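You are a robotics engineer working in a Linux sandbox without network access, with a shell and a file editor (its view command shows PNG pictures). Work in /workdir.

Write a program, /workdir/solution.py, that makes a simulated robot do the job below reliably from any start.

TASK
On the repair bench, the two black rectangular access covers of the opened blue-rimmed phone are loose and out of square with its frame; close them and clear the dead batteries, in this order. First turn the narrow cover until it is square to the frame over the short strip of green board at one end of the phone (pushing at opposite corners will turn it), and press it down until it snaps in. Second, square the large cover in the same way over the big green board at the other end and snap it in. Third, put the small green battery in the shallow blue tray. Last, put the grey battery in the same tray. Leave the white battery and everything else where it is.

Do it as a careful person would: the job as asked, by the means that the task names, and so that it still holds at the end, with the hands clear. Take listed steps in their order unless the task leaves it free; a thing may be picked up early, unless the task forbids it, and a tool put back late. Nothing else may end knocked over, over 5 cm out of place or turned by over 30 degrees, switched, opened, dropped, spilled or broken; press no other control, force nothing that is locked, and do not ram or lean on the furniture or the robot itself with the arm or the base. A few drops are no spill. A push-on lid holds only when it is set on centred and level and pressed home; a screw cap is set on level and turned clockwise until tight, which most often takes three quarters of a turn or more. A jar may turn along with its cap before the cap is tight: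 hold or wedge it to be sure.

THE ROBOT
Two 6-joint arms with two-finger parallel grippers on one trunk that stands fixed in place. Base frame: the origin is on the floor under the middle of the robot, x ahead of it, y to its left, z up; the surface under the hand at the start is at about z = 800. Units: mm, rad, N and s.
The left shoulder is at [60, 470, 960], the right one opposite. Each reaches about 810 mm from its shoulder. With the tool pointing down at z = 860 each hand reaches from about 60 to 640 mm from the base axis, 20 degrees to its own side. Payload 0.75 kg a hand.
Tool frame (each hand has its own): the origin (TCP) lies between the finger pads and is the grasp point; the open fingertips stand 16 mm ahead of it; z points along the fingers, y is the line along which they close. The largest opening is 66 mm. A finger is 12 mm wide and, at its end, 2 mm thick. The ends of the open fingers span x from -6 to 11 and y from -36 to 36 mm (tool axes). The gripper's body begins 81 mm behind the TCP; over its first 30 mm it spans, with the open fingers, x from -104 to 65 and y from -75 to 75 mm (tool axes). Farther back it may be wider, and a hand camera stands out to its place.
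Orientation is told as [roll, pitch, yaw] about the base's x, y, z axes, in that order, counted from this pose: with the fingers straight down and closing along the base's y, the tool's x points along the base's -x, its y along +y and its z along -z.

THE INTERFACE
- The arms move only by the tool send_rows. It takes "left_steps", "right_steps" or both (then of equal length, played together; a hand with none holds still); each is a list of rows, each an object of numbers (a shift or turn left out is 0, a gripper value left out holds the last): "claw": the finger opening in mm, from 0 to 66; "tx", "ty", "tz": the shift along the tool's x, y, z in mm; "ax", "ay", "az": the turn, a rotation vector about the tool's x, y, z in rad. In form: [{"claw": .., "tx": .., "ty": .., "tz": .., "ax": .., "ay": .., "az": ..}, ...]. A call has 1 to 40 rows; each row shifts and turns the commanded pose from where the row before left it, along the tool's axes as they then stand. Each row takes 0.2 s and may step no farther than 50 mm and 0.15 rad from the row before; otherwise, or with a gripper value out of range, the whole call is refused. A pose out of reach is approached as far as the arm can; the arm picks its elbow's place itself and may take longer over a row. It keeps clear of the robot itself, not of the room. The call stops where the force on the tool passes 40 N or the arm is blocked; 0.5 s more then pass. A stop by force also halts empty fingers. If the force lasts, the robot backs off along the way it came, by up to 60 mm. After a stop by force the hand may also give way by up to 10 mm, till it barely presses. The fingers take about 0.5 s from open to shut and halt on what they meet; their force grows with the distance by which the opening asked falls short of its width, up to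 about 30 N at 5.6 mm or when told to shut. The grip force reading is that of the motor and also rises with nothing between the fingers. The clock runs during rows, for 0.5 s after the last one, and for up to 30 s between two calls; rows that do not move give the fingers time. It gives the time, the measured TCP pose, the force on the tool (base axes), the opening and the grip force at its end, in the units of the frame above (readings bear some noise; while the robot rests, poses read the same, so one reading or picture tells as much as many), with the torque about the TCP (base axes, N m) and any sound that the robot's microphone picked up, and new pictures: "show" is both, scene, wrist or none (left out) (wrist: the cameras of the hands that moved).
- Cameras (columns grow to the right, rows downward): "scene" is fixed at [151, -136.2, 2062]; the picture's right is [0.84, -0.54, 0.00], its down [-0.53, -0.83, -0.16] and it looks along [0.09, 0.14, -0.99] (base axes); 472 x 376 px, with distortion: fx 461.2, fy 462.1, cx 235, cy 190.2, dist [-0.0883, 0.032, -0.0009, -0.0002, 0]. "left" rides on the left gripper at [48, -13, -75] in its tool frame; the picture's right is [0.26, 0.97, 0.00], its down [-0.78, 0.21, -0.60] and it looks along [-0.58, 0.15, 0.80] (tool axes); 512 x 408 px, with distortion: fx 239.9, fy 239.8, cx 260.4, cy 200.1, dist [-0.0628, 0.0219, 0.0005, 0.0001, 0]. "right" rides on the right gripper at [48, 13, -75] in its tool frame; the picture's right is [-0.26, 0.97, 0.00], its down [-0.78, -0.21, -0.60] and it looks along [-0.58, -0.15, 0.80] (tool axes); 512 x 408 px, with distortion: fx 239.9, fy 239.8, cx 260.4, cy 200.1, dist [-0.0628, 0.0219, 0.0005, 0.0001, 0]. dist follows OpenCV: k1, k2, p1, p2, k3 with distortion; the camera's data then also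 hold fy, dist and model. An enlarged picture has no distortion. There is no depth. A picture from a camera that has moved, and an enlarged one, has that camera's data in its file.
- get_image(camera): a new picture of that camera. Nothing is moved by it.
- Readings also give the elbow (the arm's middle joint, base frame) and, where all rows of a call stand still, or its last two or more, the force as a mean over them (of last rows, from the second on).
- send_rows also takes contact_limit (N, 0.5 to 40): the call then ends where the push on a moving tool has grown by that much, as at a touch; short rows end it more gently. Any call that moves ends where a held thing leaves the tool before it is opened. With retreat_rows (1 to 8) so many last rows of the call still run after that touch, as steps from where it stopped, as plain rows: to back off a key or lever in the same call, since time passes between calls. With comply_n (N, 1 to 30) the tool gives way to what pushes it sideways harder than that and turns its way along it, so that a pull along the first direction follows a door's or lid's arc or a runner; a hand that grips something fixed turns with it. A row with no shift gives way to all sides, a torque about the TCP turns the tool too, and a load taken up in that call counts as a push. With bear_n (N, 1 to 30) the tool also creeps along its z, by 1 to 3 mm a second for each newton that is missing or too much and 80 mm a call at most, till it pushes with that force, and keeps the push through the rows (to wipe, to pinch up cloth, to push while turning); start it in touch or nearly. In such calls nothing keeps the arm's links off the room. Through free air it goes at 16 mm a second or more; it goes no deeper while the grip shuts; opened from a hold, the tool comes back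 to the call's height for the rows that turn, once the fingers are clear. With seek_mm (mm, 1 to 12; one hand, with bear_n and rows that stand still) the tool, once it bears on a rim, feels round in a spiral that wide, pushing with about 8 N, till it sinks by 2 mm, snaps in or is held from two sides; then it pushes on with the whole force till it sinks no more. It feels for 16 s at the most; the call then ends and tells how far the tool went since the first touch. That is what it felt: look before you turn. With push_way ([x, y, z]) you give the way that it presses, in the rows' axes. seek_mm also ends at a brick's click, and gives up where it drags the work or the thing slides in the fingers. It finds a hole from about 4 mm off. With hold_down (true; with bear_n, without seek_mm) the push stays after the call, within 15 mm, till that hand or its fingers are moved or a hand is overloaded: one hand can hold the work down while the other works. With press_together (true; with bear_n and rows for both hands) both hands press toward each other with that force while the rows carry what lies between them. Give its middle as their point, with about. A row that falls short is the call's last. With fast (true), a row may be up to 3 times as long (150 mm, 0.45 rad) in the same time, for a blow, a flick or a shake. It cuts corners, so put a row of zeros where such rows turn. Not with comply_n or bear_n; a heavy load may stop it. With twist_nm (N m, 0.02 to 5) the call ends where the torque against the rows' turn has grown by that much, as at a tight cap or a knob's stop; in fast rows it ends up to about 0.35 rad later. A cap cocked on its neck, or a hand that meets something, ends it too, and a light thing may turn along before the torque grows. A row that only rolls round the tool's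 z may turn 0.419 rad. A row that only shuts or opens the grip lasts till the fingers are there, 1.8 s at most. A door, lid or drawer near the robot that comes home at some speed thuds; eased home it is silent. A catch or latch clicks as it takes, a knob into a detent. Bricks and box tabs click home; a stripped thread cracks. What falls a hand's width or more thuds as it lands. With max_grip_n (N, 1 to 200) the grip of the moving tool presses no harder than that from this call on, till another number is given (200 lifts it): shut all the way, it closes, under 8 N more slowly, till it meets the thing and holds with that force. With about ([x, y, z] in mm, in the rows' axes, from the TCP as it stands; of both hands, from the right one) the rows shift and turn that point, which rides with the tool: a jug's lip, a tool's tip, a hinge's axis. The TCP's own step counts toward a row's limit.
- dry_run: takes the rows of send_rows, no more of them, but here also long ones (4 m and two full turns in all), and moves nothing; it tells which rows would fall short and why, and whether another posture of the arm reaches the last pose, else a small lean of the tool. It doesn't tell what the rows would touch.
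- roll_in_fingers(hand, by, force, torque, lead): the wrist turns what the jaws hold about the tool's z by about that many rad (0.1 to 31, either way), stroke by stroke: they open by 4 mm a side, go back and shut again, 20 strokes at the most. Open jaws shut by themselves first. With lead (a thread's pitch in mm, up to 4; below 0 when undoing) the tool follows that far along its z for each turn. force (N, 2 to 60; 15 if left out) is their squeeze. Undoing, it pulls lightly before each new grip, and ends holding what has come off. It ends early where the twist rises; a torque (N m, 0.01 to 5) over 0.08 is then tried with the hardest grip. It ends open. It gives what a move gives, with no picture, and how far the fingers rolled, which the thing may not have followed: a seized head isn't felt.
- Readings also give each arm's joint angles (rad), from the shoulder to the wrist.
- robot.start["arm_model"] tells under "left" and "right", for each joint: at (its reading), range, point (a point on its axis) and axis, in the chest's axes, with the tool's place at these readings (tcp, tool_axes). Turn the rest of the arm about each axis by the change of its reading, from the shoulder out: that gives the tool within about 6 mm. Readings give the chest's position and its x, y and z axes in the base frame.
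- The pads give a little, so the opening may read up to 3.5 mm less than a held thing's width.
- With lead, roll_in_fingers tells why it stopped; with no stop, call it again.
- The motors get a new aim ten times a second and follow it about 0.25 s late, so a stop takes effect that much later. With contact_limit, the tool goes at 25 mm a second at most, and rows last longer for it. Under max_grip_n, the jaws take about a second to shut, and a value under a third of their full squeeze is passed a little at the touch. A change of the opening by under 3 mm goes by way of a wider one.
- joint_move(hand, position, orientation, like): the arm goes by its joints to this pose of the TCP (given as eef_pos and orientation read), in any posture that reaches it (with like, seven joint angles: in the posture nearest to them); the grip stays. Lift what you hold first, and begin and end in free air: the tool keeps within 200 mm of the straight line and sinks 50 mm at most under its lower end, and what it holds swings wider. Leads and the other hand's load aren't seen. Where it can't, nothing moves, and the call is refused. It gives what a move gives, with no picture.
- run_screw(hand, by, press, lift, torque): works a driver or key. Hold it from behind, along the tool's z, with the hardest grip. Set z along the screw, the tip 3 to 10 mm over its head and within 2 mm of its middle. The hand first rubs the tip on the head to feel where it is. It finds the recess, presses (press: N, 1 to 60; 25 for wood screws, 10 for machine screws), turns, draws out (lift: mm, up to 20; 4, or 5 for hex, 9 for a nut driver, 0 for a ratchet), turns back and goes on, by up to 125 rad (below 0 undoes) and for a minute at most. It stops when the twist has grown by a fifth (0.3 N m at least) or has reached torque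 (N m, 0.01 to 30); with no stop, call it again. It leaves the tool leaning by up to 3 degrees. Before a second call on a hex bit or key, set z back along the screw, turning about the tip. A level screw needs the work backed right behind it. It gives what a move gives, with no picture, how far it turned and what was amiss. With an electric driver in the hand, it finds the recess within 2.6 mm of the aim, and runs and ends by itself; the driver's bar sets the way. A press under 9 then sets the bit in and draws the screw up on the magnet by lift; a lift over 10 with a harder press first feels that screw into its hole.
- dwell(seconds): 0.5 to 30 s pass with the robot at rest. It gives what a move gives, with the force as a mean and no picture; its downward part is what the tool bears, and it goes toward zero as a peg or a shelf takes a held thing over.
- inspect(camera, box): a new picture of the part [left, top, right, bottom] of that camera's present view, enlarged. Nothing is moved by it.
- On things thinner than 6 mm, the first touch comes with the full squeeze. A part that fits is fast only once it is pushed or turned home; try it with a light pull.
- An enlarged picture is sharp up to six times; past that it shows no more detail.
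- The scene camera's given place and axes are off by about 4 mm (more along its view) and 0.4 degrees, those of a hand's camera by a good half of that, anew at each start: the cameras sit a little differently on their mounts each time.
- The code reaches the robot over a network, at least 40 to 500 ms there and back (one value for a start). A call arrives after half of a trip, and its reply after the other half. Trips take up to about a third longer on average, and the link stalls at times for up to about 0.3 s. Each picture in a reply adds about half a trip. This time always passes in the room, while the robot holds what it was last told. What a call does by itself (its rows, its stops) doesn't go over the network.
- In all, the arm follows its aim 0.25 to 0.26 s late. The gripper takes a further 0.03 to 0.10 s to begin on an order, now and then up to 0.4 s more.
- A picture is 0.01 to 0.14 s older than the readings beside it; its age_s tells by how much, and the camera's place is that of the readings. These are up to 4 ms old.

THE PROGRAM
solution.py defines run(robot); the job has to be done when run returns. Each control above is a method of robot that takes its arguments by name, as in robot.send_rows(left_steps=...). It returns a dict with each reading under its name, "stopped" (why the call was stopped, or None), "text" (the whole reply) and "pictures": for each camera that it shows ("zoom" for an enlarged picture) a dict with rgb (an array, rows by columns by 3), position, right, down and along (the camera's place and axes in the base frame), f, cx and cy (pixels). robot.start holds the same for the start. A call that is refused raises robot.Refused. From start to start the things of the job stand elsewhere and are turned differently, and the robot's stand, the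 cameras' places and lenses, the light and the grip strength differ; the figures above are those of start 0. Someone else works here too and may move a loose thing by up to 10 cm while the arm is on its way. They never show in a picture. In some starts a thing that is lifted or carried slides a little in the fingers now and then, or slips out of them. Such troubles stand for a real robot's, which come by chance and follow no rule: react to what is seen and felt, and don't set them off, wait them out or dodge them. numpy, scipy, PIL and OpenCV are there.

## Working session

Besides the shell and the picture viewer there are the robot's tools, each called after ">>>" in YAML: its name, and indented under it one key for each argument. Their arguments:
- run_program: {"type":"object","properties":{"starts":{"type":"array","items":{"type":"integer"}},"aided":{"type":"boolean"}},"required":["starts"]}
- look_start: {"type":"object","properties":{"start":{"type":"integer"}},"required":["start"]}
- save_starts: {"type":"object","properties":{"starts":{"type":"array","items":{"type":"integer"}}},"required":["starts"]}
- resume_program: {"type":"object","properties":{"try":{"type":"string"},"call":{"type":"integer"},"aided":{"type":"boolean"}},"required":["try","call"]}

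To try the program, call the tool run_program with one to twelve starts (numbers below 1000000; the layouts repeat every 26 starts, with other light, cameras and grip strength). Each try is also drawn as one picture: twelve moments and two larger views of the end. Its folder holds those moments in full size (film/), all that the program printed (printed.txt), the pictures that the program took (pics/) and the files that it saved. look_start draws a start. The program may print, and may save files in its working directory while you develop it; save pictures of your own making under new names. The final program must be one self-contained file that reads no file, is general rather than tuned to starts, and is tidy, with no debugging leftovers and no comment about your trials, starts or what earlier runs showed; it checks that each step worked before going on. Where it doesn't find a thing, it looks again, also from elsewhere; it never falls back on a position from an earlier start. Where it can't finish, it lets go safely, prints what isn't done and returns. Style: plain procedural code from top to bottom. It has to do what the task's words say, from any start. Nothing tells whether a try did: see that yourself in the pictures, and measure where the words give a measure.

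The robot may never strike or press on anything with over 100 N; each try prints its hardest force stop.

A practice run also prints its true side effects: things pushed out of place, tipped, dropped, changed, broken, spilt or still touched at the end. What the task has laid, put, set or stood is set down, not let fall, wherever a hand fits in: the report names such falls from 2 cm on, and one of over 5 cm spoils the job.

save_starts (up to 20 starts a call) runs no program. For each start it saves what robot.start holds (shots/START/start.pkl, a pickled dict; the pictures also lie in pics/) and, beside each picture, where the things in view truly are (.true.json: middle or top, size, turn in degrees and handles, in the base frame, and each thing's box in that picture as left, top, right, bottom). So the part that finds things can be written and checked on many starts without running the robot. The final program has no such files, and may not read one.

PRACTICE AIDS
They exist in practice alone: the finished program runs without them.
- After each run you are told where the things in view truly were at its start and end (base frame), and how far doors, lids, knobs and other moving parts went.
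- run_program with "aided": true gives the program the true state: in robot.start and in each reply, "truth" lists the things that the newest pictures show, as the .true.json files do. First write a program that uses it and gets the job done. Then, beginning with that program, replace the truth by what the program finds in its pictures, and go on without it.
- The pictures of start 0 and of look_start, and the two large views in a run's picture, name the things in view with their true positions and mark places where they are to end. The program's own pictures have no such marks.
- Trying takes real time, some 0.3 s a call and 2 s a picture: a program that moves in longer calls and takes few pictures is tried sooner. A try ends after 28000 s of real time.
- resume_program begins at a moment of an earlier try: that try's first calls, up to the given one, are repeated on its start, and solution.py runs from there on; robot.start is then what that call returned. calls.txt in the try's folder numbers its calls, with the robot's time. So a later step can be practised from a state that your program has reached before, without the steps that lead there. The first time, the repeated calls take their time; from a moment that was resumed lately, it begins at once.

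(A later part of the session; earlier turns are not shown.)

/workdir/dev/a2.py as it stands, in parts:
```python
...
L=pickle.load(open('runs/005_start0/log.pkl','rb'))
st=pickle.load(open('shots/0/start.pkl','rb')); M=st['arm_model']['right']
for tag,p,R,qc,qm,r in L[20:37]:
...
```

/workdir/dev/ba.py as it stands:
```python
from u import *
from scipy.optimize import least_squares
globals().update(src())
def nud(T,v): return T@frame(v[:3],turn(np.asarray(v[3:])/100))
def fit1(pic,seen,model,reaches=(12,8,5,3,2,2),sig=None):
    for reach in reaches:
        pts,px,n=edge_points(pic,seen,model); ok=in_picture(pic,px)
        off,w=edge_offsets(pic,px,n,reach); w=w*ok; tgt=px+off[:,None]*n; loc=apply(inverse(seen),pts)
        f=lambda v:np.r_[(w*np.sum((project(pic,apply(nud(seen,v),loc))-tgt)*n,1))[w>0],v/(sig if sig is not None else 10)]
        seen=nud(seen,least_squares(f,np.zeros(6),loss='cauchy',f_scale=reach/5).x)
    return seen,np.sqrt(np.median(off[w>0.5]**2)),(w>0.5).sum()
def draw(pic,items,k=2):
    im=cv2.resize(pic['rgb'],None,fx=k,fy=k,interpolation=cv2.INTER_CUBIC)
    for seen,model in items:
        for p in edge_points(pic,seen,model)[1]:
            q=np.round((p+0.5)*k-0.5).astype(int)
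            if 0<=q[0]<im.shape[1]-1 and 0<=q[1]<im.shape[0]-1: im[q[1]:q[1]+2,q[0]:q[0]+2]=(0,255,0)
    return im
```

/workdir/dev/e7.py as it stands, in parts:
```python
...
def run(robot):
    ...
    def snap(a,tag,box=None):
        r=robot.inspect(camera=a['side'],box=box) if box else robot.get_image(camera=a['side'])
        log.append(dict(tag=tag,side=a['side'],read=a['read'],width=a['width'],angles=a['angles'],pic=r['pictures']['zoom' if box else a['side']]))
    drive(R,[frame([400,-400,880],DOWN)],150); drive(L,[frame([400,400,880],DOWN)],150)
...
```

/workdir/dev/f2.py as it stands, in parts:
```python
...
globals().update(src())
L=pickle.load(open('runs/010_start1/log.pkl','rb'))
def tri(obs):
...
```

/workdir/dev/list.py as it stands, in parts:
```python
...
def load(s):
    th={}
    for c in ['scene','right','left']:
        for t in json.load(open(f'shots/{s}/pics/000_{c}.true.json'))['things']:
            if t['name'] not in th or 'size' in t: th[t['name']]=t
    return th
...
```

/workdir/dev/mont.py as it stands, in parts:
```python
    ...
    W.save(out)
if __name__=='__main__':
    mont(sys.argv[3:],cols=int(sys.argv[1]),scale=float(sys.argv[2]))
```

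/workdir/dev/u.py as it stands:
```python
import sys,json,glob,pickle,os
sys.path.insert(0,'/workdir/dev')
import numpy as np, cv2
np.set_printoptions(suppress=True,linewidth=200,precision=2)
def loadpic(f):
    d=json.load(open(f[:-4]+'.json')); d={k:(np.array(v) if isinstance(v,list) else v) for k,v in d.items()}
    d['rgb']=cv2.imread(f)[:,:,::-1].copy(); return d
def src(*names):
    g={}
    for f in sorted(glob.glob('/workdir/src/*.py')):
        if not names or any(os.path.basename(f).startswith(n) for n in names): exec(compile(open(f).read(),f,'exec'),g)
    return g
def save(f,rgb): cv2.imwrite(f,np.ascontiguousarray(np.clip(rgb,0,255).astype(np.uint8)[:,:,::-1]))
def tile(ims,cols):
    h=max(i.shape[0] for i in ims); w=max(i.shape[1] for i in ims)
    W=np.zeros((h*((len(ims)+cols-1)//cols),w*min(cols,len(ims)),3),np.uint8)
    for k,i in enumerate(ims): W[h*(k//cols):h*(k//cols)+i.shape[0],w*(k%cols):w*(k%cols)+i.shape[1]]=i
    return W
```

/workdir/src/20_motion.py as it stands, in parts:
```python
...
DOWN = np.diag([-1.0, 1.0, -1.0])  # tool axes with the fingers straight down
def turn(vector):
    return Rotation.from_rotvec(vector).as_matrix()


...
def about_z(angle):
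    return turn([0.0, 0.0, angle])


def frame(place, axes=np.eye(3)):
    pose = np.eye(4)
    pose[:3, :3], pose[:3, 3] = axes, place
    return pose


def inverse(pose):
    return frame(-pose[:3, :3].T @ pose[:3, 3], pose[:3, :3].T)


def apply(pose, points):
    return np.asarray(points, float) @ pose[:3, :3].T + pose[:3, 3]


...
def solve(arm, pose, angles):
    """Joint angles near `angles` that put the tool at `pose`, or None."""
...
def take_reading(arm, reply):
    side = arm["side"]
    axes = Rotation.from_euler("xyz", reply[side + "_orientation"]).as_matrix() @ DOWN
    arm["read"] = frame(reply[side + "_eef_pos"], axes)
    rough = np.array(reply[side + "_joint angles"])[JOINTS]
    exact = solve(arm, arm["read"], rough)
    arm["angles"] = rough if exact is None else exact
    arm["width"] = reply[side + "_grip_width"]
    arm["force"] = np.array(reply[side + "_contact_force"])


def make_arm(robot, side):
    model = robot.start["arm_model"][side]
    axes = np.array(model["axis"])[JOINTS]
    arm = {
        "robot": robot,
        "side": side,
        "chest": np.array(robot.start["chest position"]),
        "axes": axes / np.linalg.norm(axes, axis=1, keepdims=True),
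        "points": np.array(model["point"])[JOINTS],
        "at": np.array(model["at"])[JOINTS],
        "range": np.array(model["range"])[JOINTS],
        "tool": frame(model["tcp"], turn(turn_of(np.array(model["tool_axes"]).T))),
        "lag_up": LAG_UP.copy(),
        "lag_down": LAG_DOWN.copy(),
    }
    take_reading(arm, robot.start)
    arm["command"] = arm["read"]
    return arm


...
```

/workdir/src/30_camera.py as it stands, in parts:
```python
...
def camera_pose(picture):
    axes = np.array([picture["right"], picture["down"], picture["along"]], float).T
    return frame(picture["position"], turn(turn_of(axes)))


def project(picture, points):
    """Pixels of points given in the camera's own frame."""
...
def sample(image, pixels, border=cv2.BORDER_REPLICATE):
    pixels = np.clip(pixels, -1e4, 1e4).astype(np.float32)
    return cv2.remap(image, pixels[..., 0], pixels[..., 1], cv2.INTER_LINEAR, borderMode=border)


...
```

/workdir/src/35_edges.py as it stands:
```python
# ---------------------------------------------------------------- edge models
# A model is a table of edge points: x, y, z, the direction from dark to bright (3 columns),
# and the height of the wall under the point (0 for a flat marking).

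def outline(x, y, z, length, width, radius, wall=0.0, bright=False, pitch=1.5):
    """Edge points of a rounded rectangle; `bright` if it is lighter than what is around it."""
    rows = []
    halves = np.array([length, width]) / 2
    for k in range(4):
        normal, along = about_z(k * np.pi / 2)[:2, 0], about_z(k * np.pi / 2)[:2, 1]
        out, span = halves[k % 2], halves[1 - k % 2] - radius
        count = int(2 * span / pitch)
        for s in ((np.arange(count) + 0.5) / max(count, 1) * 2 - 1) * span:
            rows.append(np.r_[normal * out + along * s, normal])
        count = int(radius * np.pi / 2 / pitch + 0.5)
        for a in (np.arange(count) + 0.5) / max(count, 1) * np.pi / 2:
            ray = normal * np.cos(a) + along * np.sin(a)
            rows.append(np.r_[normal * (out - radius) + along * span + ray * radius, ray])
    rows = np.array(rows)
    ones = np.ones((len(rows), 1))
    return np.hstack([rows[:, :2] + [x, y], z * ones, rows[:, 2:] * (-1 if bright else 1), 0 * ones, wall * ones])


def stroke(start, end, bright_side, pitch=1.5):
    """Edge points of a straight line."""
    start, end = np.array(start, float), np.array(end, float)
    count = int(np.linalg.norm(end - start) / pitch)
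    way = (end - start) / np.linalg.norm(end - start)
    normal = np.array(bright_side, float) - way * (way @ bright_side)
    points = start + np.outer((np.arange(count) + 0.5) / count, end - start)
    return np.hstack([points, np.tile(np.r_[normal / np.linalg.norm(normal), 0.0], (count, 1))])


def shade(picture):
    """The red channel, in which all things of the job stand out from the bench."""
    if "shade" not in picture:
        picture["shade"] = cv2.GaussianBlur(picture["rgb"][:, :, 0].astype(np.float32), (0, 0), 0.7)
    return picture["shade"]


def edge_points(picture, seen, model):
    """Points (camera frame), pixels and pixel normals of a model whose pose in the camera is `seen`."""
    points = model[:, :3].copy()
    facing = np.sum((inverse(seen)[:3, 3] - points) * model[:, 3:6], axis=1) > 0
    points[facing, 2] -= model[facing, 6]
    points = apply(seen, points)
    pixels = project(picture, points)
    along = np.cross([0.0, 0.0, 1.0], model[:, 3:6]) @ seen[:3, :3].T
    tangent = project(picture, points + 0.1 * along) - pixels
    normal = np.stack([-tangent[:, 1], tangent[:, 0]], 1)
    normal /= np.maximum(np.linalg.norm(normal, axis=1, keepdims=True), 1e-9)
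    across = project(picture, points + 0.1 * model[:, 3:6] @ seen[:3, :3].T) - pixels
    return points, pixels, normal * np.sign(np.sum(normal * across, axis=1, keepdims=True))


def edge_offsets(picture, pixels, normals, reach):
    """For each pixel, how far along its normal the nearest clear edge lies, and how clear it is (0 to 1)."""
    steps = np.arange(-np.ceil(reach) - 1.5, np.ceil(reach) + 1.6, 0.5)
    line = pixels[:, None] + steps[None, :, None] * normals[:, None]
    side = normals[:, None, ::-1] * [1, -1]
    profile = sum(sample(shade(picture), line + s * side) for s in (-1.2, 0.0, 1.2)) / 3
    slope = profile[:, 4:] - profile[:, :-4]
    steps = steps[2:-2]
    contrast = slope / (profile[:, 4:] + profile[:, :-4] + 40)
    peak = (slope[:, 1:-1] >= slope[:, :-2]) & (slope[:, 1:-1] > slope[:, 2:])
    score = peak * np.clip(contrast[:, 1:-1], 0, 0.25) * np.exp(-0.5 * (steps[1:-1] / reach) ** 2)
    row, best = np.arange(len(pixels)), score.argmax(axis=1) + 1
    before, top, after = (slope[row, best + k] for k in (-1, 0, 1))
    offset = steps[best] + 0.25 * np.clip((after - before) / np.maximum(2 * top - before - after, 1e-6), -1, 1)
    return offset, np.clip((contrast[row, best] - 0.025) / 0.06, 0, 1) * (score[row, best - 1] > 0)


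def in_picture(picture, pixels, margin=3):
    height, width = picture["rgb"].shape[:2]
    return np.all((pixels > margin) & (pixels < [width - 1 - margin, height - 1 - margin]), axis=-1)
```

View /workdir/dev/m.png

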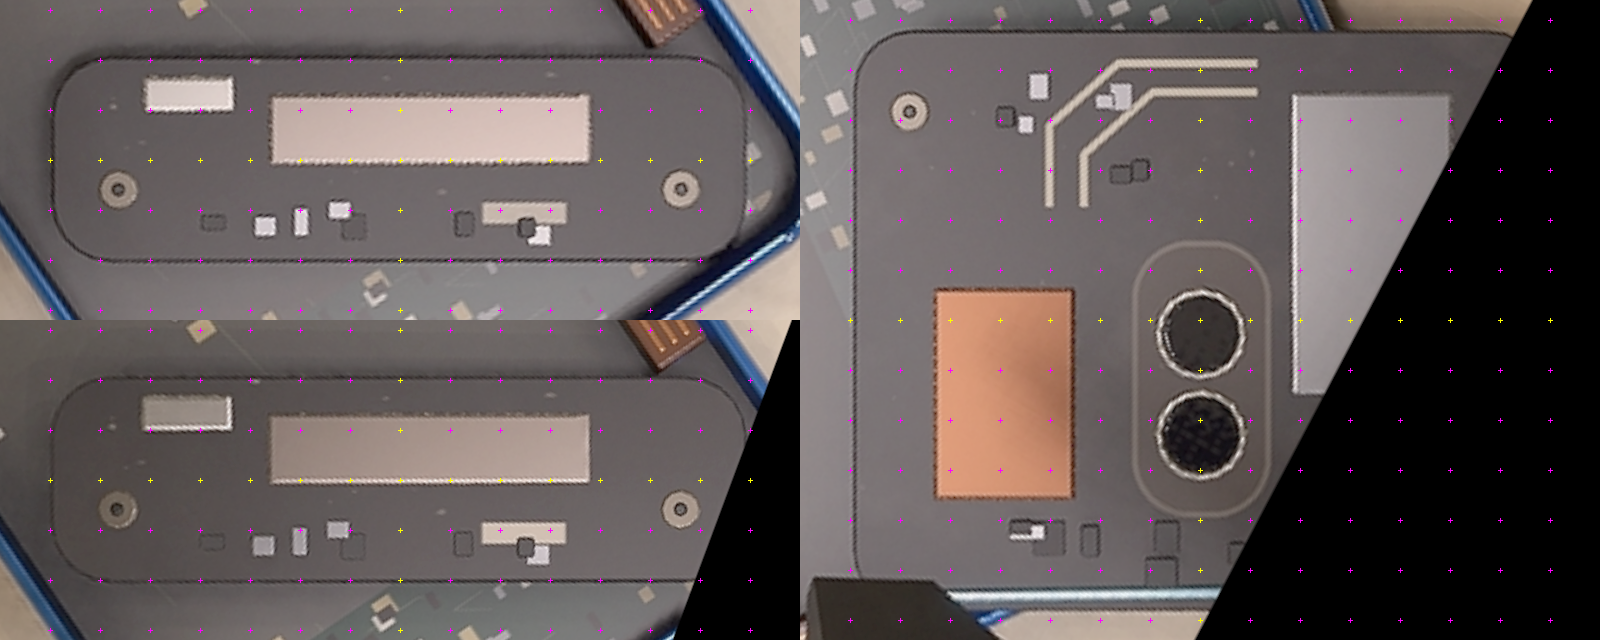

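```bash
cd /workdir; python3 - <<'E'
s=open('src/35_edges.py').read()
s=s.replace('''# A model is a table of edge points: x, y, z, the direction from dark to bright (3 columns),
# and the height of the wall under the point (0 for a flat marking).''','''# A model is a table of edge points: x, y, z, the edge's direction (3 columns; the brighter side
# is on its right in a picture) and the height of the wall under it (0 for a flat marking).''')
a=s.index('    rows = np.array(rows)\n'); b=s.index('def shade')
s=s[:a]+'''    rows = np.array(rows)
    ones = np.ones((len(rows), 1))
    way = rows[:, [3, 2]] * ([1, -1] if bright else [-1, 1])
    return np.hstack([rows[:, :2] + [x, y], z * ones, way, 0 * ones, wall * ones])


def stroke(corners, pitch=1.5):
    """Edge points along a line through `corners`."""
    rows = []
    for start, end in zip(corners[:-1], corners[1:]):
        way = np.subtract(end, start)
        length = np.linalg.norm(way)
        for s in np.arange(pitch, length - pitch / 2, pitch):
            rows.append(np.r_[start + way * s / length, way / length, 0.0])
    return np.array(rows)


'''+s[b:]
a=s.index('    points = model[:, :3].copy()'); b=s.index('def edge_offsets')
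s=s[:a]+'''    points = model[:, :3].copy()
    to_camera = inverse(seen)[:3, 3] - points
    facing = to_camera[:, 0] * model[:, 4] > to_camera[:, 1] * model[:, 3]
    points[facing, 2] -= model[facing, 6]
    points = apply(seen, points)
    pixels = project(picture, points)
    way = project(picture, points + 0.1 * model[:, 3:6] @ seen[:3, :3].T) - pixels
    return points, pixels, way[:, ::-1] * [-1, 1] / np.maximum(np.linalg.norm(way, axis=1, keepdims=True), 1e-9)


'''+s[b:]
open('src/35_edges.py','w').write(s)
E
cat > dev/f3.py <<'E'
from ba import *
def fmodel(g,w):
    xl,xt,zt,bx,ox,oy,th=g; out=[]
    for s in (-1,1):
        c=np.array([[bx,0,-20],[xl,0,zt],[xt,0,zt],[xt,th,zt],[ox,oy,-15]]); c[:,1]=s*(c[:,1]+w/2)
        for i,n in ((0,20),(1,8),(3,20)):
            t=np.linspace(0.12,0.9,n)[:,None]; d=(c[i+1]-c[i]); d=d/np.linalg.norm(d)*-s
            m=np.hstack([c[i]+t*(c[i+1]-c[i]),np.tile(np.r_[d,0],(n,1))])
            out.append(m)
    return np.vstack(out)
g=np.array([-2.3,7.8,17.7,-8.5,13,12,1.0])
cams=[]
for run in ('010_start1','010_start3'):
    L=pickle.load(open(f'runs/{run}/log.pkl','rb'))
    for side in ('right','left'):
        cams.append([(l['pic'],inverse(camera_pose(l['pic']))@l['read'],l['width'],l['tag']) for l in L if l['side']==side and l['width']>20])
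t=np.zeros((4,3))
for reach in (25,15,8,5,3,2):
    obs=[]
    for ci,c in enumerate(cams):
        for p,T,w,tag in c:
            if tag!='fingerz': continue
            _,px,n=edge_points(p,T@frame(t[ci]),fmodel(g,w)); off,ww=edge_offsets(p,px,n,reach); obs.append((ci,p,T,w,px+off[:,None]*n,n,ww*in_picture(p,px)))
    def res(x):
        return np.concatenate([ww*np.sum((edge_points(p,T@frame(x[7+3*ci:10+3*ci]),fmodel(x[:7],w))[1]-tg)*n,1) for ci,p,T,w,tg,n,ww in obs]+[x[7:]*0.3,[(x[6]-1)*10]])
    r=least_squares(res,np.r_[g,t.ravel()],loss='cauchy',f_scale=reach/5); g=r.x[:7]; t=r.x[7:].reshape(4,3)
    print(g,np.median(np.abs(r.fun[r.fun!=0])))
print(t)
def fitt(p,T,w,t0):
    for reach in (10,6,4,3,2):
        _,px,n=edge_points(p,T@frame(t0),fmodel(g,w)); off,ww=edge_offsets(p,px,n,reach); ww=ww*in_picture(p,px); tg=px+off[:,None]*n
        r=least_squares(lambda x:ww*np.sum((edge_points(p,T@frame(x),fmodel(g,w))[1]-tg)*n,1),t0,loss='cauchy',f_scale=reach/5); t0=r.x
    return t0,np.median(np.abs(r.fun))
for ci in (0,3):
    for p,T,w,tag in cams[ci]: print(ci,tag,w,*fitt(p,T,w,t[ci]))
A={'left':[],'right':[]}
for d in glob.glob('shots/*'):
    st=pickle.load(open(d+'/start.pkl','rb'))
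    for side in A:
        p=st['pictures'][side]; rd=frame(st[side+'_eef_pos'],Rotation.from_euler('xyz',st[side+'_orientation']).as_matrix()@DOWN)
        x,e=fitt(p,inverse(camera_pose(p))@rd,st[side+'_grip_width'],np.zeros(3)); A[side].append(np.r_[x,e,(inverse(rd)@camera_pose(p))[:3,3]])
for s in A: print(s,np.median(A[s],0),np.mean(A[s],0),np.std(A[s],0),np.abs(A[s]).max(0))
pickle.dump(g,open('dev/g.pkl','wb'))
E
time python3 dev/f3.py
```

```text
[-2.31  7.84 26.88 -9.82 15.92 17.19  1.08] 1.2178403044161925
[-2.27  7.76 15.37 -8.28 13.53 16.48  1.18] 0.9684853349413103
[-2.28  7.46 16.3  -8.74 13.56 16.4   2.14] 0.6775620293787639
[-2.31  7.32 16.59 -9.09 13.54 16.65  2.42] 0.5963840606312478
[-2.22  7.24 16.75 -9.69 13.53 16.83  2.63] 0.4678601075806624
[-2.16  7.23 16.81 -9.79 13.6  16.79  2.73] 0.3342034188946013
[[ 0.24 -0.57  0.65]
 [ 0.15 -0.07  2.  ]
 [-1.03  0.91 -0.76]
 [ 0.28 -1.26 -2.02]]
0 fingerz 66.2 [ 0.32 -0.43  0.17] 0.014124608140017097
0 finger 44.8 [ 0.79 -0.23 -0.79] 0.16147249770082395
0 fingerz 44.8 [ 0.78 -0.09 -0.65] 0.078637777868034
0 finger 25.0 [ 0.3  -0.95  0.48] 0.16073449895836667
0 fingerz 25.0 [ 0.38 -0.71  0.44] 0.07647115757759565
3 fingerz 66.2 [ 0.38 -1.18 -1.18] 0.0330813434457312
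3 finger 45.1 [ 0.14 -1.21 -1.8 ] 0.13833386880851767
3 fingerz 45.1 [ 0.02 -1.01 -1.34] 0.1960745356993263
3 finger 25.0 [ 0.26 -1.43 -1.86] 0.0588479405909364
3 fingerz 25.0 [-0.   -1.27 -1.3 ] 0.04410255224520483
left [  0.51   0.04  -0.45   0.14  47.7  -12.58 -74.76] [  0.6   -0.24  -0.63   0.14  47.71 -12.61 -74.76] [2.07 1.46 1.94 0.06 0.28 0.28 0.17] [ 5.    4.08  7.11  0.26 48.49 13.22 75.15]
right [  1.21  -0.12  -1.04   0.18  47.65  12.57 -75.23] [  0.94  -0.3   -1.02   0.18  47.65  12.62 -75.25] [1.55 1.22 2.44 0.07 0.32 0.43 0.16] [ 3.68  2.72  5.54  0.34 48.35 13.25 75.6 ]
real	0m35.689s
user	0m42.426s
sys	0m0.267s
```

```bash
cd /workdir; cat > dev/f4.py <<'E'
from ba import *
# near finger (camera's side) and far finger have their own outer line
def fmodel(g,w,side):
    xl,xt,zt,bx,th,ox,oy,ox2,oy2,th2,bx2=g; out=[]
    for s in (-1,1):
        near=(s==1)==(side=='right')
        c=np.array([[bx if near else bx2,0,-20],[xl,0,zt],[xt,0,zt],[xt,th if near else th2,zt],[ox if near else ox2,oy if near else oy2,-15]]); c[:,1]=s*(c[:,1]+w/2)
        for i,n in ((0,20),(1,12),(3,20)):
            t=np.linspace(0.12,0.9,n)[:,None]; d=(c[i+1]-c[i]); d=d/np.linalg.norm(d)*-s
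            out.append(np.hstack([c[i]+t*(c[i+1]-c[i]),np.tile(np.r_[d,0],(n,1))]))
    return np.vstack(out)
g=np.array([-2.2,7.5,17,-9,1.2,13.5,16.5,13.5,16.5,1.2,-9]); NG=len(g)
cams=[]
for run in ('010_start1','010_start3'):
    L=pickle.load(open(f'runs/{run}/log.pkl','rb'))
    for side in ('right','left'):
        cams.append([(l['pic'],inverse(camera_pose(l['pic']))@l['read'],l['width'],l['tag'],side) for l in L if l['side']==side and l['width']>20])
t=np.array([[0.24,-0.57,0.65],[0.15,-0.07,2],[-1,0.9,-0.76],[0.28,-1.26,-2]])
for reach in (8,8,6,5,4,3,3,2,2):
    obs=[]
    for ci,c in enumerate(cams):
        for p,T,w,tag,side in c:
            _,px,n=edge_points(p,T@frame(t[ci]),fmodel(g,w,side)); off,ww=edge_offsets(p,px,n,reach); obs.append((ci,p,T,w,side,px+off[:,None]*n,n,ww*in_picture(p,px)))
    def res(x):
        return np.concatenate([ww*np.sum((edge_points(p,T@frame(x[NG+3*ci:NG+3+3*ci]),fmodel(x[:NG],w,side))[1]-tg)*n,1) for ci,p,T,w,side,tg,n,ww in obs]+[x[NG:]*0.3])
    r=least_squares(res,np.r_[g,t.ravel()],loss='soft_l1',f_scale=reach/5,max_nfev=15); g=r.x[:NG]; t=r.x[NG:].reshape(4,3)
print(g,np.median(np.abs(r.fun[r.fun!=0]))); print(t)
pickle.dump((g,t),open('dev/g.pkl','wb'))
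save('dev/m.png',tile([draw(p,[(T@frame(t[ci]),fmodel(g,w,side))],2)[:560,:] for ci in (0,3) for p,T,w,tag,side in [cams[ci][i] for i in (2,4)]],2))
E
time python3 dev/f4.py
```

```text
[-2.49  7.31 17.07 -5.43  2.31 12.9  18.19 12.56 19.83  1.96 -9.58] 0.3678186508062221
[[ 0.04 -0.98  1.42]
 [ 0.36 -0.05  1.62]
 [-0.77  0.87 -1.24]
 [ 0.29 -1.14 -1.84]]
real	0m23.181s
user	0m27.074s
sys	0m0.274s
```

View /workdir/dev/m.png

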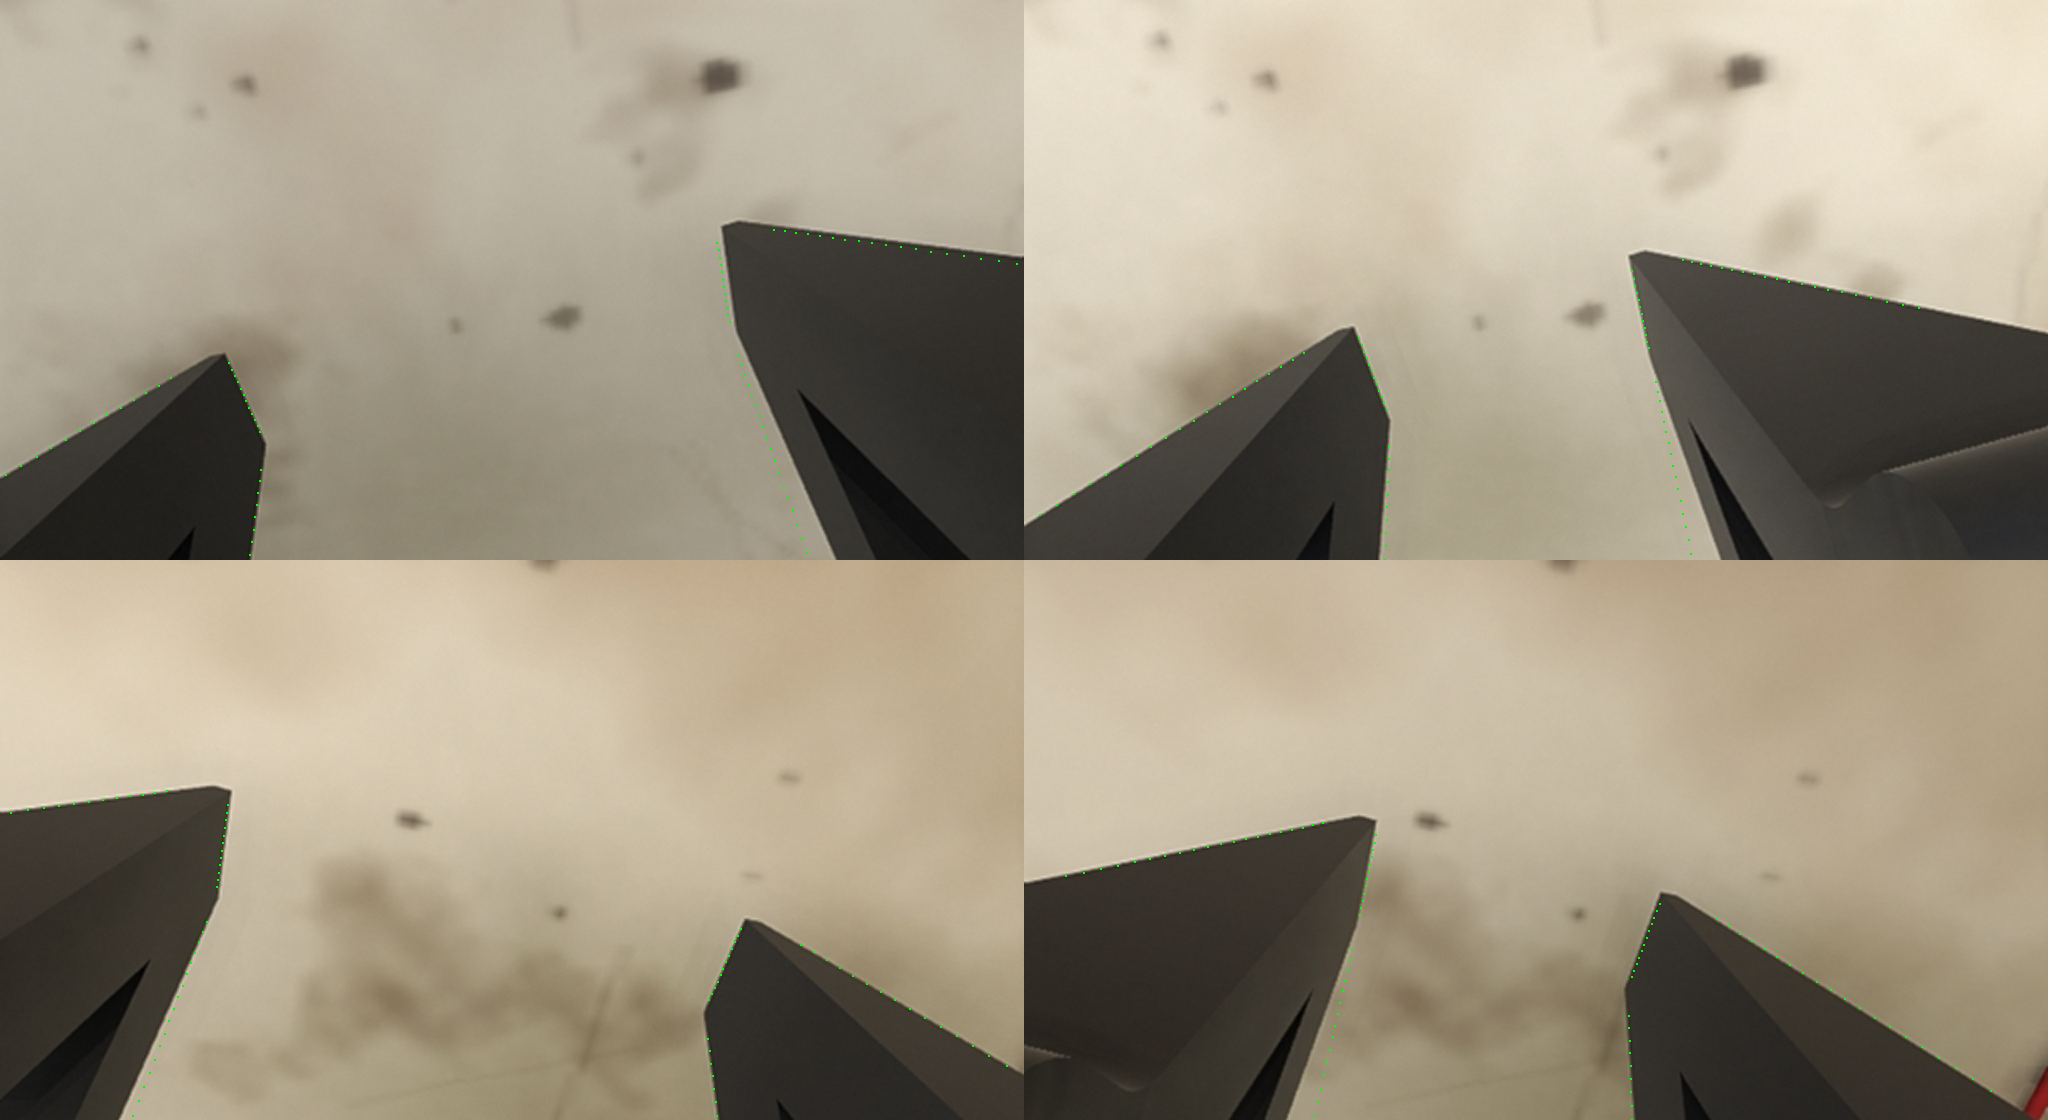

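```bash
cd /workdir; cat > dev/f4.py <<'E'
from ba import *
def fmodel(g,w,side=None):
    xl,xt,zt,bx,by,th,ox,oy,yl=g; out=[]
    for s in (-1,1):
        c=np.array([[bx,by,-20],[xl,yl,zt],[xt,0,zt],[xt,th,zt],[ox,oy,-15]]); c[:,1]=s*(c[:,1]+w/2)
        for i,n in ((0,20),(1,12),(3,20)):
            t=np.linspace(0.12,0.9,n)[:,None]; d=(c[i+1]-c[i]); d=d/np.linalg.norm(d)*-s
            out.append(np.hstack([c[i]+t*(c[i+1]-c[i]),np.tile(np.r_[d,0],(n,1))]))
    return np.vstack(out)
if __name__=='__main__':
  g=np.array([-2.2,7.5,17,-7,1.5,2,12.7,19,0]); NG=len(g)
  cams=[]
  for run in ('010_start1','010_start3'):
    L=pickle.load(open(f'runs/{run}/log.pkl','rb'))
    for side in ('right','left'):
        cams.append([(l['pic'],inverse(camera_pose(l['pic']))@l['read'],l['width'],l['tag'],side) for l in L if l['side']==side and l['width']>20])
  t=np.array([[0.24,-0.57,0.65],[0.15,-0.07,2],[-1,0.9,-0.76],[0.28,-1.26,-2]]); dw=np.zeros((4,3))
  wi=lambda w:0 if w>60 else 1 if w>40 else 2
  for reach in (10,8,8,6,5,4,3,3,2,2):
    obs=[]
    for ci,c in enumerate(cams):
        for p,T,w,tag,side in c:
            _,px,n=edge_points(p,T@frame(t[ci]),fmodel(g,w+dw[ci,wi(w)],side)); off,ww=edge_offsets(p,px,n,reach); obs.append((ci,p,T,w,side,px+off[:,None]*n,n,ww*in_picture(p,px)))
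    def res(x):
        return np.concatenate([ww*np.sum((edge_points(p,T@frame(x[NG+3*ci:NG+3+3*ci]),fmodel(x[:NG],w+x[NG+12+3*ci+wi(w)],side))[1]-tg)*n,1) for ci,p,T,w,side,tg,n,ww in obs]+[x[NG:]*0.3])
    r=least_squares(res,np.r_[g,t.ravel(),dw.ravel()],loss='soft_l1',f_scale=reach/5,max_nfev=15); g=r.x[:NG]; t=r.x[NG:NG+12].reshape(4,3); dw=r.x[NG+12:].reshape(4,3)
  print(g,np.median(np.abs(r.fun[r.fun!=0]))); print(t); print(dw,[[c[2] for c in cc][::2] for cc in cams])
  pickle.dump((g,t),open('dev/g.pkl','wb'))
  def fitt(p,T,w,t0):
    for reach in (12,8,6,4,3,2):
        _,px,n=edge_points(p,T@frame(t0),fmodel(g,w)); off,ww=edge_offsets(p,px,n,reach); ww=ww*in_picture(p,px); tg=px+off[:,None]*n
        r=least_squares(lambda x:ww*np.sum((edge_points(p,T@frame(x),fmodel(g,w))[1]-tg)*n,1),t0,loss='cauchy',f_scale=reach/5); t0=r.x
    return t0,np.median(np.abs(r.fun))
  for ci in (0,3):
    for p,T,w,tag,side in cams[ci]: print(ci,tag,w,*fitt(p,T,w,t[ci]))
  A={'left':[],'right':[]}
  for d in glob.glob('shots/*'):
    st=pickle.load(open(d+'/start.pkl','rb'))
    for side in A:
        p=st['pictures'][side]; rd=frame(st[side+'_eef_pos'],Rotation.from_euler('xyz',st[side+'_orientation']).as_matrix()@DOWN)
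        x,e=fitt(p,inverse(camera_pose(p))@rd,66,np.zeros(3)); A[side].append(np.r_[x,e,st[side+'_grip_width']])
        if d in('shots/1','shots/3'): print(d,side,x,e)
  for s in A: print(s,np.median(A[s],0),np.mean(A[s],0),np.std(A[s],0),np.abs(A[s]).max(0))
E
time python3 dev/f4.py
```

```text
[-16.92  -4.58  43.67 -40.36   6.58   3.51   6.92  29.9   -0.06] 0.306811068016443
[[ 0.03 -4.63  1.66]
 [ 1.    3.47  0.67]
 [-1.24 -2.77 -0.7 ]
 [ 0.08  2.15 -1.64]]
[[19.08 13.87  7.21]
 [18.38 12.23  7.08]
 [19.66 13.21  7.37]
 [19.78 13.14  7.39]] [[66.2, 44.8, 25.0], [66.0, 45.3, 24.9], [66.0, 44.9, 24.9], [66.2, 45.1, 25.0]]
0 fingerz 66.2 [ 32.61   2.45 -93.75] 0.0
0 finger 44.8 [ 14.36  -0.12 -33.32] 0.1214264267931725
0 fingerz 44.8 [ 15.02   0.46 -35.24] 0.0
0 finger 25.0 [ 14.72  -0.39 -34.18] 0.16359381055964195
0 fingerz 25.0 [ 23.53   2.28 -57.71] 0.0
3 fingerz 66.2 [-855348.5   160598.   2559874.39] 0.0
3 finger 45.1 [ 13.99  -1.45 -34.99] 0.055683610286678994
3 fingerz 45.1 [ 13.91  -1.3  -34.92] 0.0
3 finger 25.0 [ 14.94  -1.87 -36.97] 0.07530756261808276
3 fingerz 25.0 [ 11.53  -1.25 -28.22] 0.0
shots/3 left [ 4.76  0.32 -6.53] 6.463295576486765e-05
shots/3 right [  5.93  -0.72 -13.4 ] 0.0
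shots/1 left [ 13.71  -0.47 -31.55] 0.051682616200767015
shots/1 right [  8.66   1.63 -14.2 ] 0.023812951985802286
left [  9.22   0.47 -16.98   0.02  66.  ] [  7.8    0.19 -14.87   0.06  66.04] [ 6.48  2.34 19.81  0.08  0.15] [16.83  8.3  62.36  0.34 66.4 ]
right [ 4.21  0.42 -5.14  0.02 66.  ] [ 4.08  0.41 -4.42  0.04 66.01] [ 5.85  2.9  17.98  0.04  0.15] [14.54  6.84 59.98  0.15 66.3 ]
real	1m32.771s
user	1m40.464s
sys	0m0.354s
```

```bash
cd /workdir; sed -i "s/+\[x\[NG:\]\*0.3\])/+[x[NG:NG+12]*0.3,x[NG+12:]*100])/; s/l\['width'\],l\['tag'\]/round(l['width']),l['tag']/; s/loss='soft_l1',f_scale=reach\/5/loss='soft_l1',f_scale=reach\/2/" dev/f4.py; time python3 dev/f4.py
```

```text
[ -2.31   7.18  16.77 -15.83   3.69   2.77  13.42  17.03  -0.08] 0.3456092840351627
[[ 0.19 -0.82  1.11]
 [ 0.38 -0.09  1.58]
 [-0.89  0.82 -0.87]
 [ 0.29 -1.22 -1.83]]
[[-0.    0.   -0.  ]
 [-0.    0.    0.  ]
 [ 0.   -0.01 -0.  ]
 [ 0.01 -0.01 -0.  ]] [[66, 45, 25], [66, 45, 25], [66, 45, 25], [66, 45, 25]]
0 fingerz 66 [ 0.13 -0.98  0.85] 0.11696170123930749
0 finger 45 [ 0.35 -0.53  0.62] 0.1515995399693678
0 fingerz 45 [ 0.22 -0.5   1.29] 0.2024263588110277
0 finger 25 [ 0.3  -0.91  0.61] 0.08002059121060673
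0 fingerz 25 [ 0.16 -0.88  1.24] 0.24088050590002844
3 fingerz 66 [ 0.66 -1.14 -1.83] 0.020668614281359306
3 finger 45 [ 0.22 -1.23 -1.8 ] 0.07381255217260949
3 fingerz 45 [ 0.18 -1.06 -1.52] 0.17962049110700193
3 finger 25 [ 0.28 -1.47 -1.76] 0.07258101781846953
3 fingerz 25 [ 0.12 -1.3  -1.46] 0.11499546536117833
shots/3 left [ 0.4  -1.13 -1.57] 0.08480946505904505
shots/3 right [-0.66  0.68 -1.46] 0.10209952745038695
shots/1 left [ 0.23 -0.37  1.29] 0.0822885654533248
shots/1 right [ 0.28 -0.84  0.61] 0.17132896023837663
left [ 0.49  0.21 -0.52  0.1  66.  ] [ 0.73 -0.07 -0.36  0.13 66.04] [2.22 1.49 1.83 0.06 0.15] [ 5.67  3.54  7.18  0.28 66.4 ]
right [ 1.24 -0.32 -0.65  0.13 66.  ] [ 1.   -0.5  -0.87  0.14 66.01] [1.59 1.21 2.54 0.06 0.15] [ 3.7   2.91  5.77  0.28 66.3 ]
real	0m45.067s
user	0m49.010s
sys	0m0.282s
```

```bash
cd /workdir; cat > src/40_things.py <<'E'
# ---------------------------------------------------------------- the things of the job (mm)

BENCH = 800.0

# The fingertips' frame has the tool's axes and lies midway between the two tip edges.
TIP = frame([3.2, 0.0, 16.2])
# One finger, with y counted outward from its face: its outline as the camera sees it, and two hulls.
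FINGER_EDGES = [[(-18.3, 3.7, -36.8), (-4.75, 0, 0), (4.75, 0, 0)], [(4.75, 2.77, 0), (11.0, 17.0, -31.8)]]
FINGER_HULLS = [
    [(-5, 0, 0), (5, 0, 0), (5, 3, 0), (-30, 5, -66), (16, 0, -56), (16, 28, -56), (-30, 40, -66)],
    [(16, 0, -56), (16, 28, -56), (24, 0, -62), (24, 34, -62), (24, 0, -80), (24, 60, -80), (-30, 5, -75), (-30, 60, -75)],
]


def eye(x, y, z, radius=1.9):
    return outline(x, y, z, 2 * radius, 2 * radius, radius, bright=True)


def plate(x, y, z, length, width):
    return outline(x, y, z, length, width, 0, bright=True)


def make_thing(name, size, model):
    """Its pose has the origin in the middle of its underside."""
    return {"name": name, "size": size, "model": np.vstack(model), "pose": None}


def make_things():
    flex = plate(31.8, -18, 5.6, 5.5, 60)
    return {
        "phone": make_thing("phone", (74, 157, 7), [
            outline(0, 0, 5.95, 74, 157, 8.9, wall=5.5, pitch=2.0), flex[(flex[:, 0] < 29.1)]]),
        "narrow": make_thing("narrow cover", (69, 20.6, 3.7), [
            plate(3.0, 2.97, 3.9, 31.7, 6.6), plate(-21.0, 6.5, 4.05, 8.9, 3.25), plate(12.45, -5.3, 3.8, 8.4, 2.1),
            eye(-28.05, -3, 3.7), eye(28.05, -3, 3.7)]),
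        "large": make_thing("large cover", (69, 58, 3.7), [
            plate(17.07, 7.86, 3.8, 15.85, 29.9), plate(-19.7, -7.26, 3.8, 13.5, 20.5), plate(17.07, -14.26, 3.8, 8.9, 3.4),
            eye(-0.2, -1.2, 4.4, 4.5), eye(-0.2, -11.2, 4.4, 4.5), eye(-29.2, 20.85, 3.7), eye(29.2, -25.3, 3.5)]),
        "green": make_thing("green battery", (44, 60, 4.6), [outline(0, 0, 4.4, 44, 60, 1.5, wall=4.0)]),
        "grey": make_thing("grey battery", (61, 73, 4.6), [outline(0, 0, 4.4, 61, 73, 1.5, wall=4.0)]),
        "tray": make_thing("tray", (115, 135, 13), [outline(0, 0, 12.5, 115, 135, 7, wall=12, pitch=2.5)]),
    }


def corners(thing, margin=0.0):
    """The corners of a thing's top in its own frame."""
    length, width, height = thing["size"]
    return np.array([(a * (length / 2 + margin), b * (width / 2 + margin), height)
                     for a, b in ((1, 1), (-1, 1), (-1, -1), (1, -1))])


def both_fingers(points, width):
    points = np.array(points, float) + [0, width / 2, 0]
    return points * [1, -1, 1], points[::-1]


E
cat > src/45_fit.py <<'E'
# ---------------------------------------------------------------- finding and measuring things


def hull_mask(picture, hulls):
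    """Mask of the pixels that are covered by these sets of points (camera frame)."""
    mask = np.zeros(picture["rgb"].shape[:2], np.uint8)
    for points in hulls:
        pixels = np.clip(project(picture, points), -3000, 3000)
        cv2.fillConvexPoly(mask, cv2.convexHull(np.round(pixels).astype(np.int32)), 1)
    return cv2.dilate(mask, np.ones((5, 5), np.uint8))


def masked(mask, pixels):
    column, row = np.clip(np.round(pixels), 0, np.array(mask.shape[::-1]) - 1).astype(int).T
    return mask[row, column] > 0


def nudged(pose, change, pivot):
    """`pose` turned about `pivot` and shifted, both in base axes."""
    spin = turn(change[3:])
    return frame(spin @ (pose[:3, 3] - pivot) + pivot + change[:3], spin @ pose[:3, :3])


def fit(view, parts, reaches=(7, 5, 3, 2, 2, 1.5)):
    """Adjust the camera's pose and the poses of `parts` together until their models lie on the edges.

    The view and each part carry a "pose" and its "doubt": shifts (mm) and turns (degrees), base axes.
    Each part gets a "match": the share of its visible edge points that the picture bears out.
    """
    picture, members = view["picture"], [view] + parts
    starts = [member["pose"] for member in members]
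    pivots = [view["pivot"]] + [start[:3, 3] for start in starts[1:]]
    stiffness = np.concatenate([np.r_[m["doubt"][:3], np.radians(m["doubt"][3:])] for m in members]) ** -2.0
    change = np.zeros((len(members), 6))
    for reach in np.array(reaches) * max(1.0, picture["f"] / 400):
        to_camera = inverse(view["pose"])
        slopes, misses, weights = [], [], []
        for k, part in enumerate(parts, 1):
            points, pixels, normals = edge_points(picture, to_camera @ part["pose"], part["model"])
            visible = in_picture(picture, pixels) & (points[:, 2] > 20) & ~masked(view["hidden"], pixels)
            above = [apply(to_camera @ other["pose"], corners(other)) for other in parts
                     if "size" in other and other["pose"][2, 3] > part["pose"][2, 3] + 2]
            if above and part["name"] == "phone":
                visible &= ~masked(hull_mask(picture, above), pixels)
            offset, clear = edge_offsets(picture, pixels, normals, reach)
            pull = np.stack([np.sum((project(picture, points + 0.01 * axis) - pixels) * normals, 1) / 0.01
                             for axis in to_camera[:3, :3].T], 1)
            world = apply(view["pose"], points)
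            slope = np.zeros((len(points), len(members), 6))
            slope[:, 0] = -np.hstack([pull, np.cross(world - pivots[0], pull)])
            slope[:, k] = np.hstack([pull, np.cross(world - pivots[k], pull)])
            slopes.append(slope.reshape(len(points), -1))
            misses.append(offset)
            weights.append(clear * visible)
            part["shown"] = visible.mean()
            part["match"] = np.sum(visible & (clear > 0.3) & (np.abs(offset) < 0.7 * reach)) / max(visible.sum(), 12)
        slope, miss, weight = np.vstack(slopes), np.concatenate(misses), np.concatenate(weights)
        step = np.zeros(change.size)
        for scale in (reach, reach / 2, reach / 3, reach / 3):
            robust = slope.T * weight / (1 + ((miss - slope @ step) / scale) ** 2) ** 2
            step = np.linalg.solve(robust @ slope + np.diag(stiffness), robust @ miss - stiffness * change.ravel())
        change += step.reshape(-1, 6)
        for member, start, pivot, move in zip(members, starts, pivots, change):
            member["pose"] = nudged(start, move, pivot)


def search(view, thing, middle, radius, yaws, count=1, cell=1.5):
    """The likeliest flat poses of a thing within `radius` of `middle`, best first."""
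    picture, model = view["picture"], thing["model"]
    model = model[::max(1, len(model) // 90)]
    inner, edge = int(radius / cell), int(np.hypot(model[:, 0], model[:, 1]).max() / cell) + 2
    ticks = np.arange(-inner - edge, inner + edge + 1) * cell
    grid = np.stack(np.broadcast_arrays(middle[0] + ticks[None, :], middle[1] + ticks[:, None],
                                        middle[2] + np.median(model[:, 2])), -1)
    points = apply(inverse(view["pose"]), grid)
    pixels = project(picture, points)
    known = in_picture(picture, pixels) & (points[..., 2] > 20) & (sample(view["hidden"], pixels) == 0)
    plan = cv2.GaussianBlur(np.log(sample(shade(picture), pixels) + 20), (0, 0), 0.6)
    along_y, along_x = np.gradient(plan)
    strength = np.hypot(along_x, along_y)
    maps = []
    for angle in np.arange(24) * np.pi / 12:
        agree = (along_x * np.cos(angle) + along_y * np.sin(angle)) / (strength + 1e-6)
        score = np.clip(agree * 5 - 4, 0, 1) * np.clip(strength / 0.1, 0, 1)
        score = cv2.GaussianBlur(cv2.dilate(score.astype(np.float32), np.ones((3, 3), np.uint8)), (0, 0), 0.8)
        maps.append(np.where(known, score, 0.3).astype(np.float32))
    side = 2 * inner + 1
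    scores = np.zeros((len(yaws), side, side), np.float32)
    for total, yaw in zip(scores, yaws):
        cells = np.round(model[:, :2] @ about_z(yaw)[:2, :2].T / cell).astype(int) + edge
        ways = np.round((np.arctan2(-model[:, 3], model[:, 4]) + yaw) * 12 / np.pi).astype(int) % 24
        for (column, row), way in zip(cells, ways):
            total += maps[way][row:row + side, column:column + side]
    best, best_yaw, poses = scores.max(axis=0), scores.argmax(axis=0), []
    for _ in range(count):
        row, column = np.unravel_index(best.argmax(), best.shape)
        place = np.add(middle, [(column - inner) * cell, (row - inner) * cell, 0])
        poses.append(frame(place, about_z(yaws[best_yaw[row, column]])))
        cv2.circle(best, (int(column), int(row)), int(12 / cell), -1, -1)
    return poses


def true_pose(arm):
    """Where the fingertips are, by the readings and the last measured error of the arm."""
    return arm["error"] @ arm["read"] @ arm["tip"]


def make_view(picture, arm=None):
    if arm is None:
        pose = camera_pose(picture)
        return {"picture": picture, "pose": pose, "pivot": np.array([400.0, 0.0, BENCH]),
                "doubt": [0.01, 0.01, 5, 0.2, 0.2, 0.01], "hidden": np.zeros(picture["rgb"].shape[:2], np.uint8)}
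    pose, tips = arm["error"] @ camera_pose(picture), true_pose(arm)
    hulls = [apply(inverse(pose) @ tips, finger) for hull in FINGER_HULLS for finger in both_fingers(hull, arm["width"])]
    return {"picture": picture, "pose": pose, "pivot": tips[:3, 3], "doubt": [0.01, 0.01, 3, 1.0, 1.0, 0.01],
            "hidden": hull_mask(picture, hulls)}


def measure_tips(arm, picture):
    """Find the open fingertips in a hand camera's picture: this fixes where they are for that camera."""
    model = np.vstack([stroke(finger, 1.0) for edge in FINGER_EDGES for finger in both_fingers(edge, arm["width"])])
    view = make_view(picture)
    view["doubt"] = [0.001] * 6
    best = None
    for shift in np.vstack([np.zeros(3), 3 * np.eye(3), -3 * np.eye(3)]):
        tips = {"name": "tips", "model": model, "pose": arm["read"] @ TIP @ frame(shift), "doubt": [4, 4, 4, 0.1, 0.1, 0.1]}
        fit(view, [tips], (10, 7, 5, 3, 2, 2, 1.5))
        if best is None or tips["match"] > best["match"]:
            best = tips
    arm["tip"] = inverse(arm["read"]) @ best["pose"]
    return best["match"]


E
sed -i 's/        "lag_down": LAG_DOWN.copy(),/&\n        "tip": TIP,\n        "error": np.eye(4),/' src/20_motion.py
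cat > dev/t1.py <<'E'
from ba import *
import time
L=pickle.load(open('runs/010_start1/log.pkl','rb')); ims=[]
for i in (1,3,6,9,11,14):
    l=L[i]; arm=dict(read=l['read'],width=l['width'],error=np.eye(4),tip=TIP)
    t=time.time(); m=measure_tips(arm,l['pic']) if l['width']>20 else 0; print(m,arm['tip'][:3,3],time.time()-t)
    v=make_view(l['pic'],arm); im=(255*(l['pic']['rgb']/255)**0.6).astype(np.uint8)
    im[cv2.Canny(v['hidden']*255,50,100)>0]=(255,0,0); ims.append(im)
save('dev/m.png',tile(ims,3))
E
python3 dev/t1.py
```

```text
1.0 [ 2.92 -0.52 17.09] 0.41307544708251953
1.0 [ 2.64 -0.95 17.63] 0.4702162742614746
0 [ 3.2  0.  16.2] 1.0013580322265625e-05
1.0 [ 2.59 -0.15 18.87] 0.25308752059936523
1.0 [ 3.29 -0.38 17.2 ] 0.5015413761138916
0 [ 3.2  0.  16.2] 1.5020370483398438e-05
```

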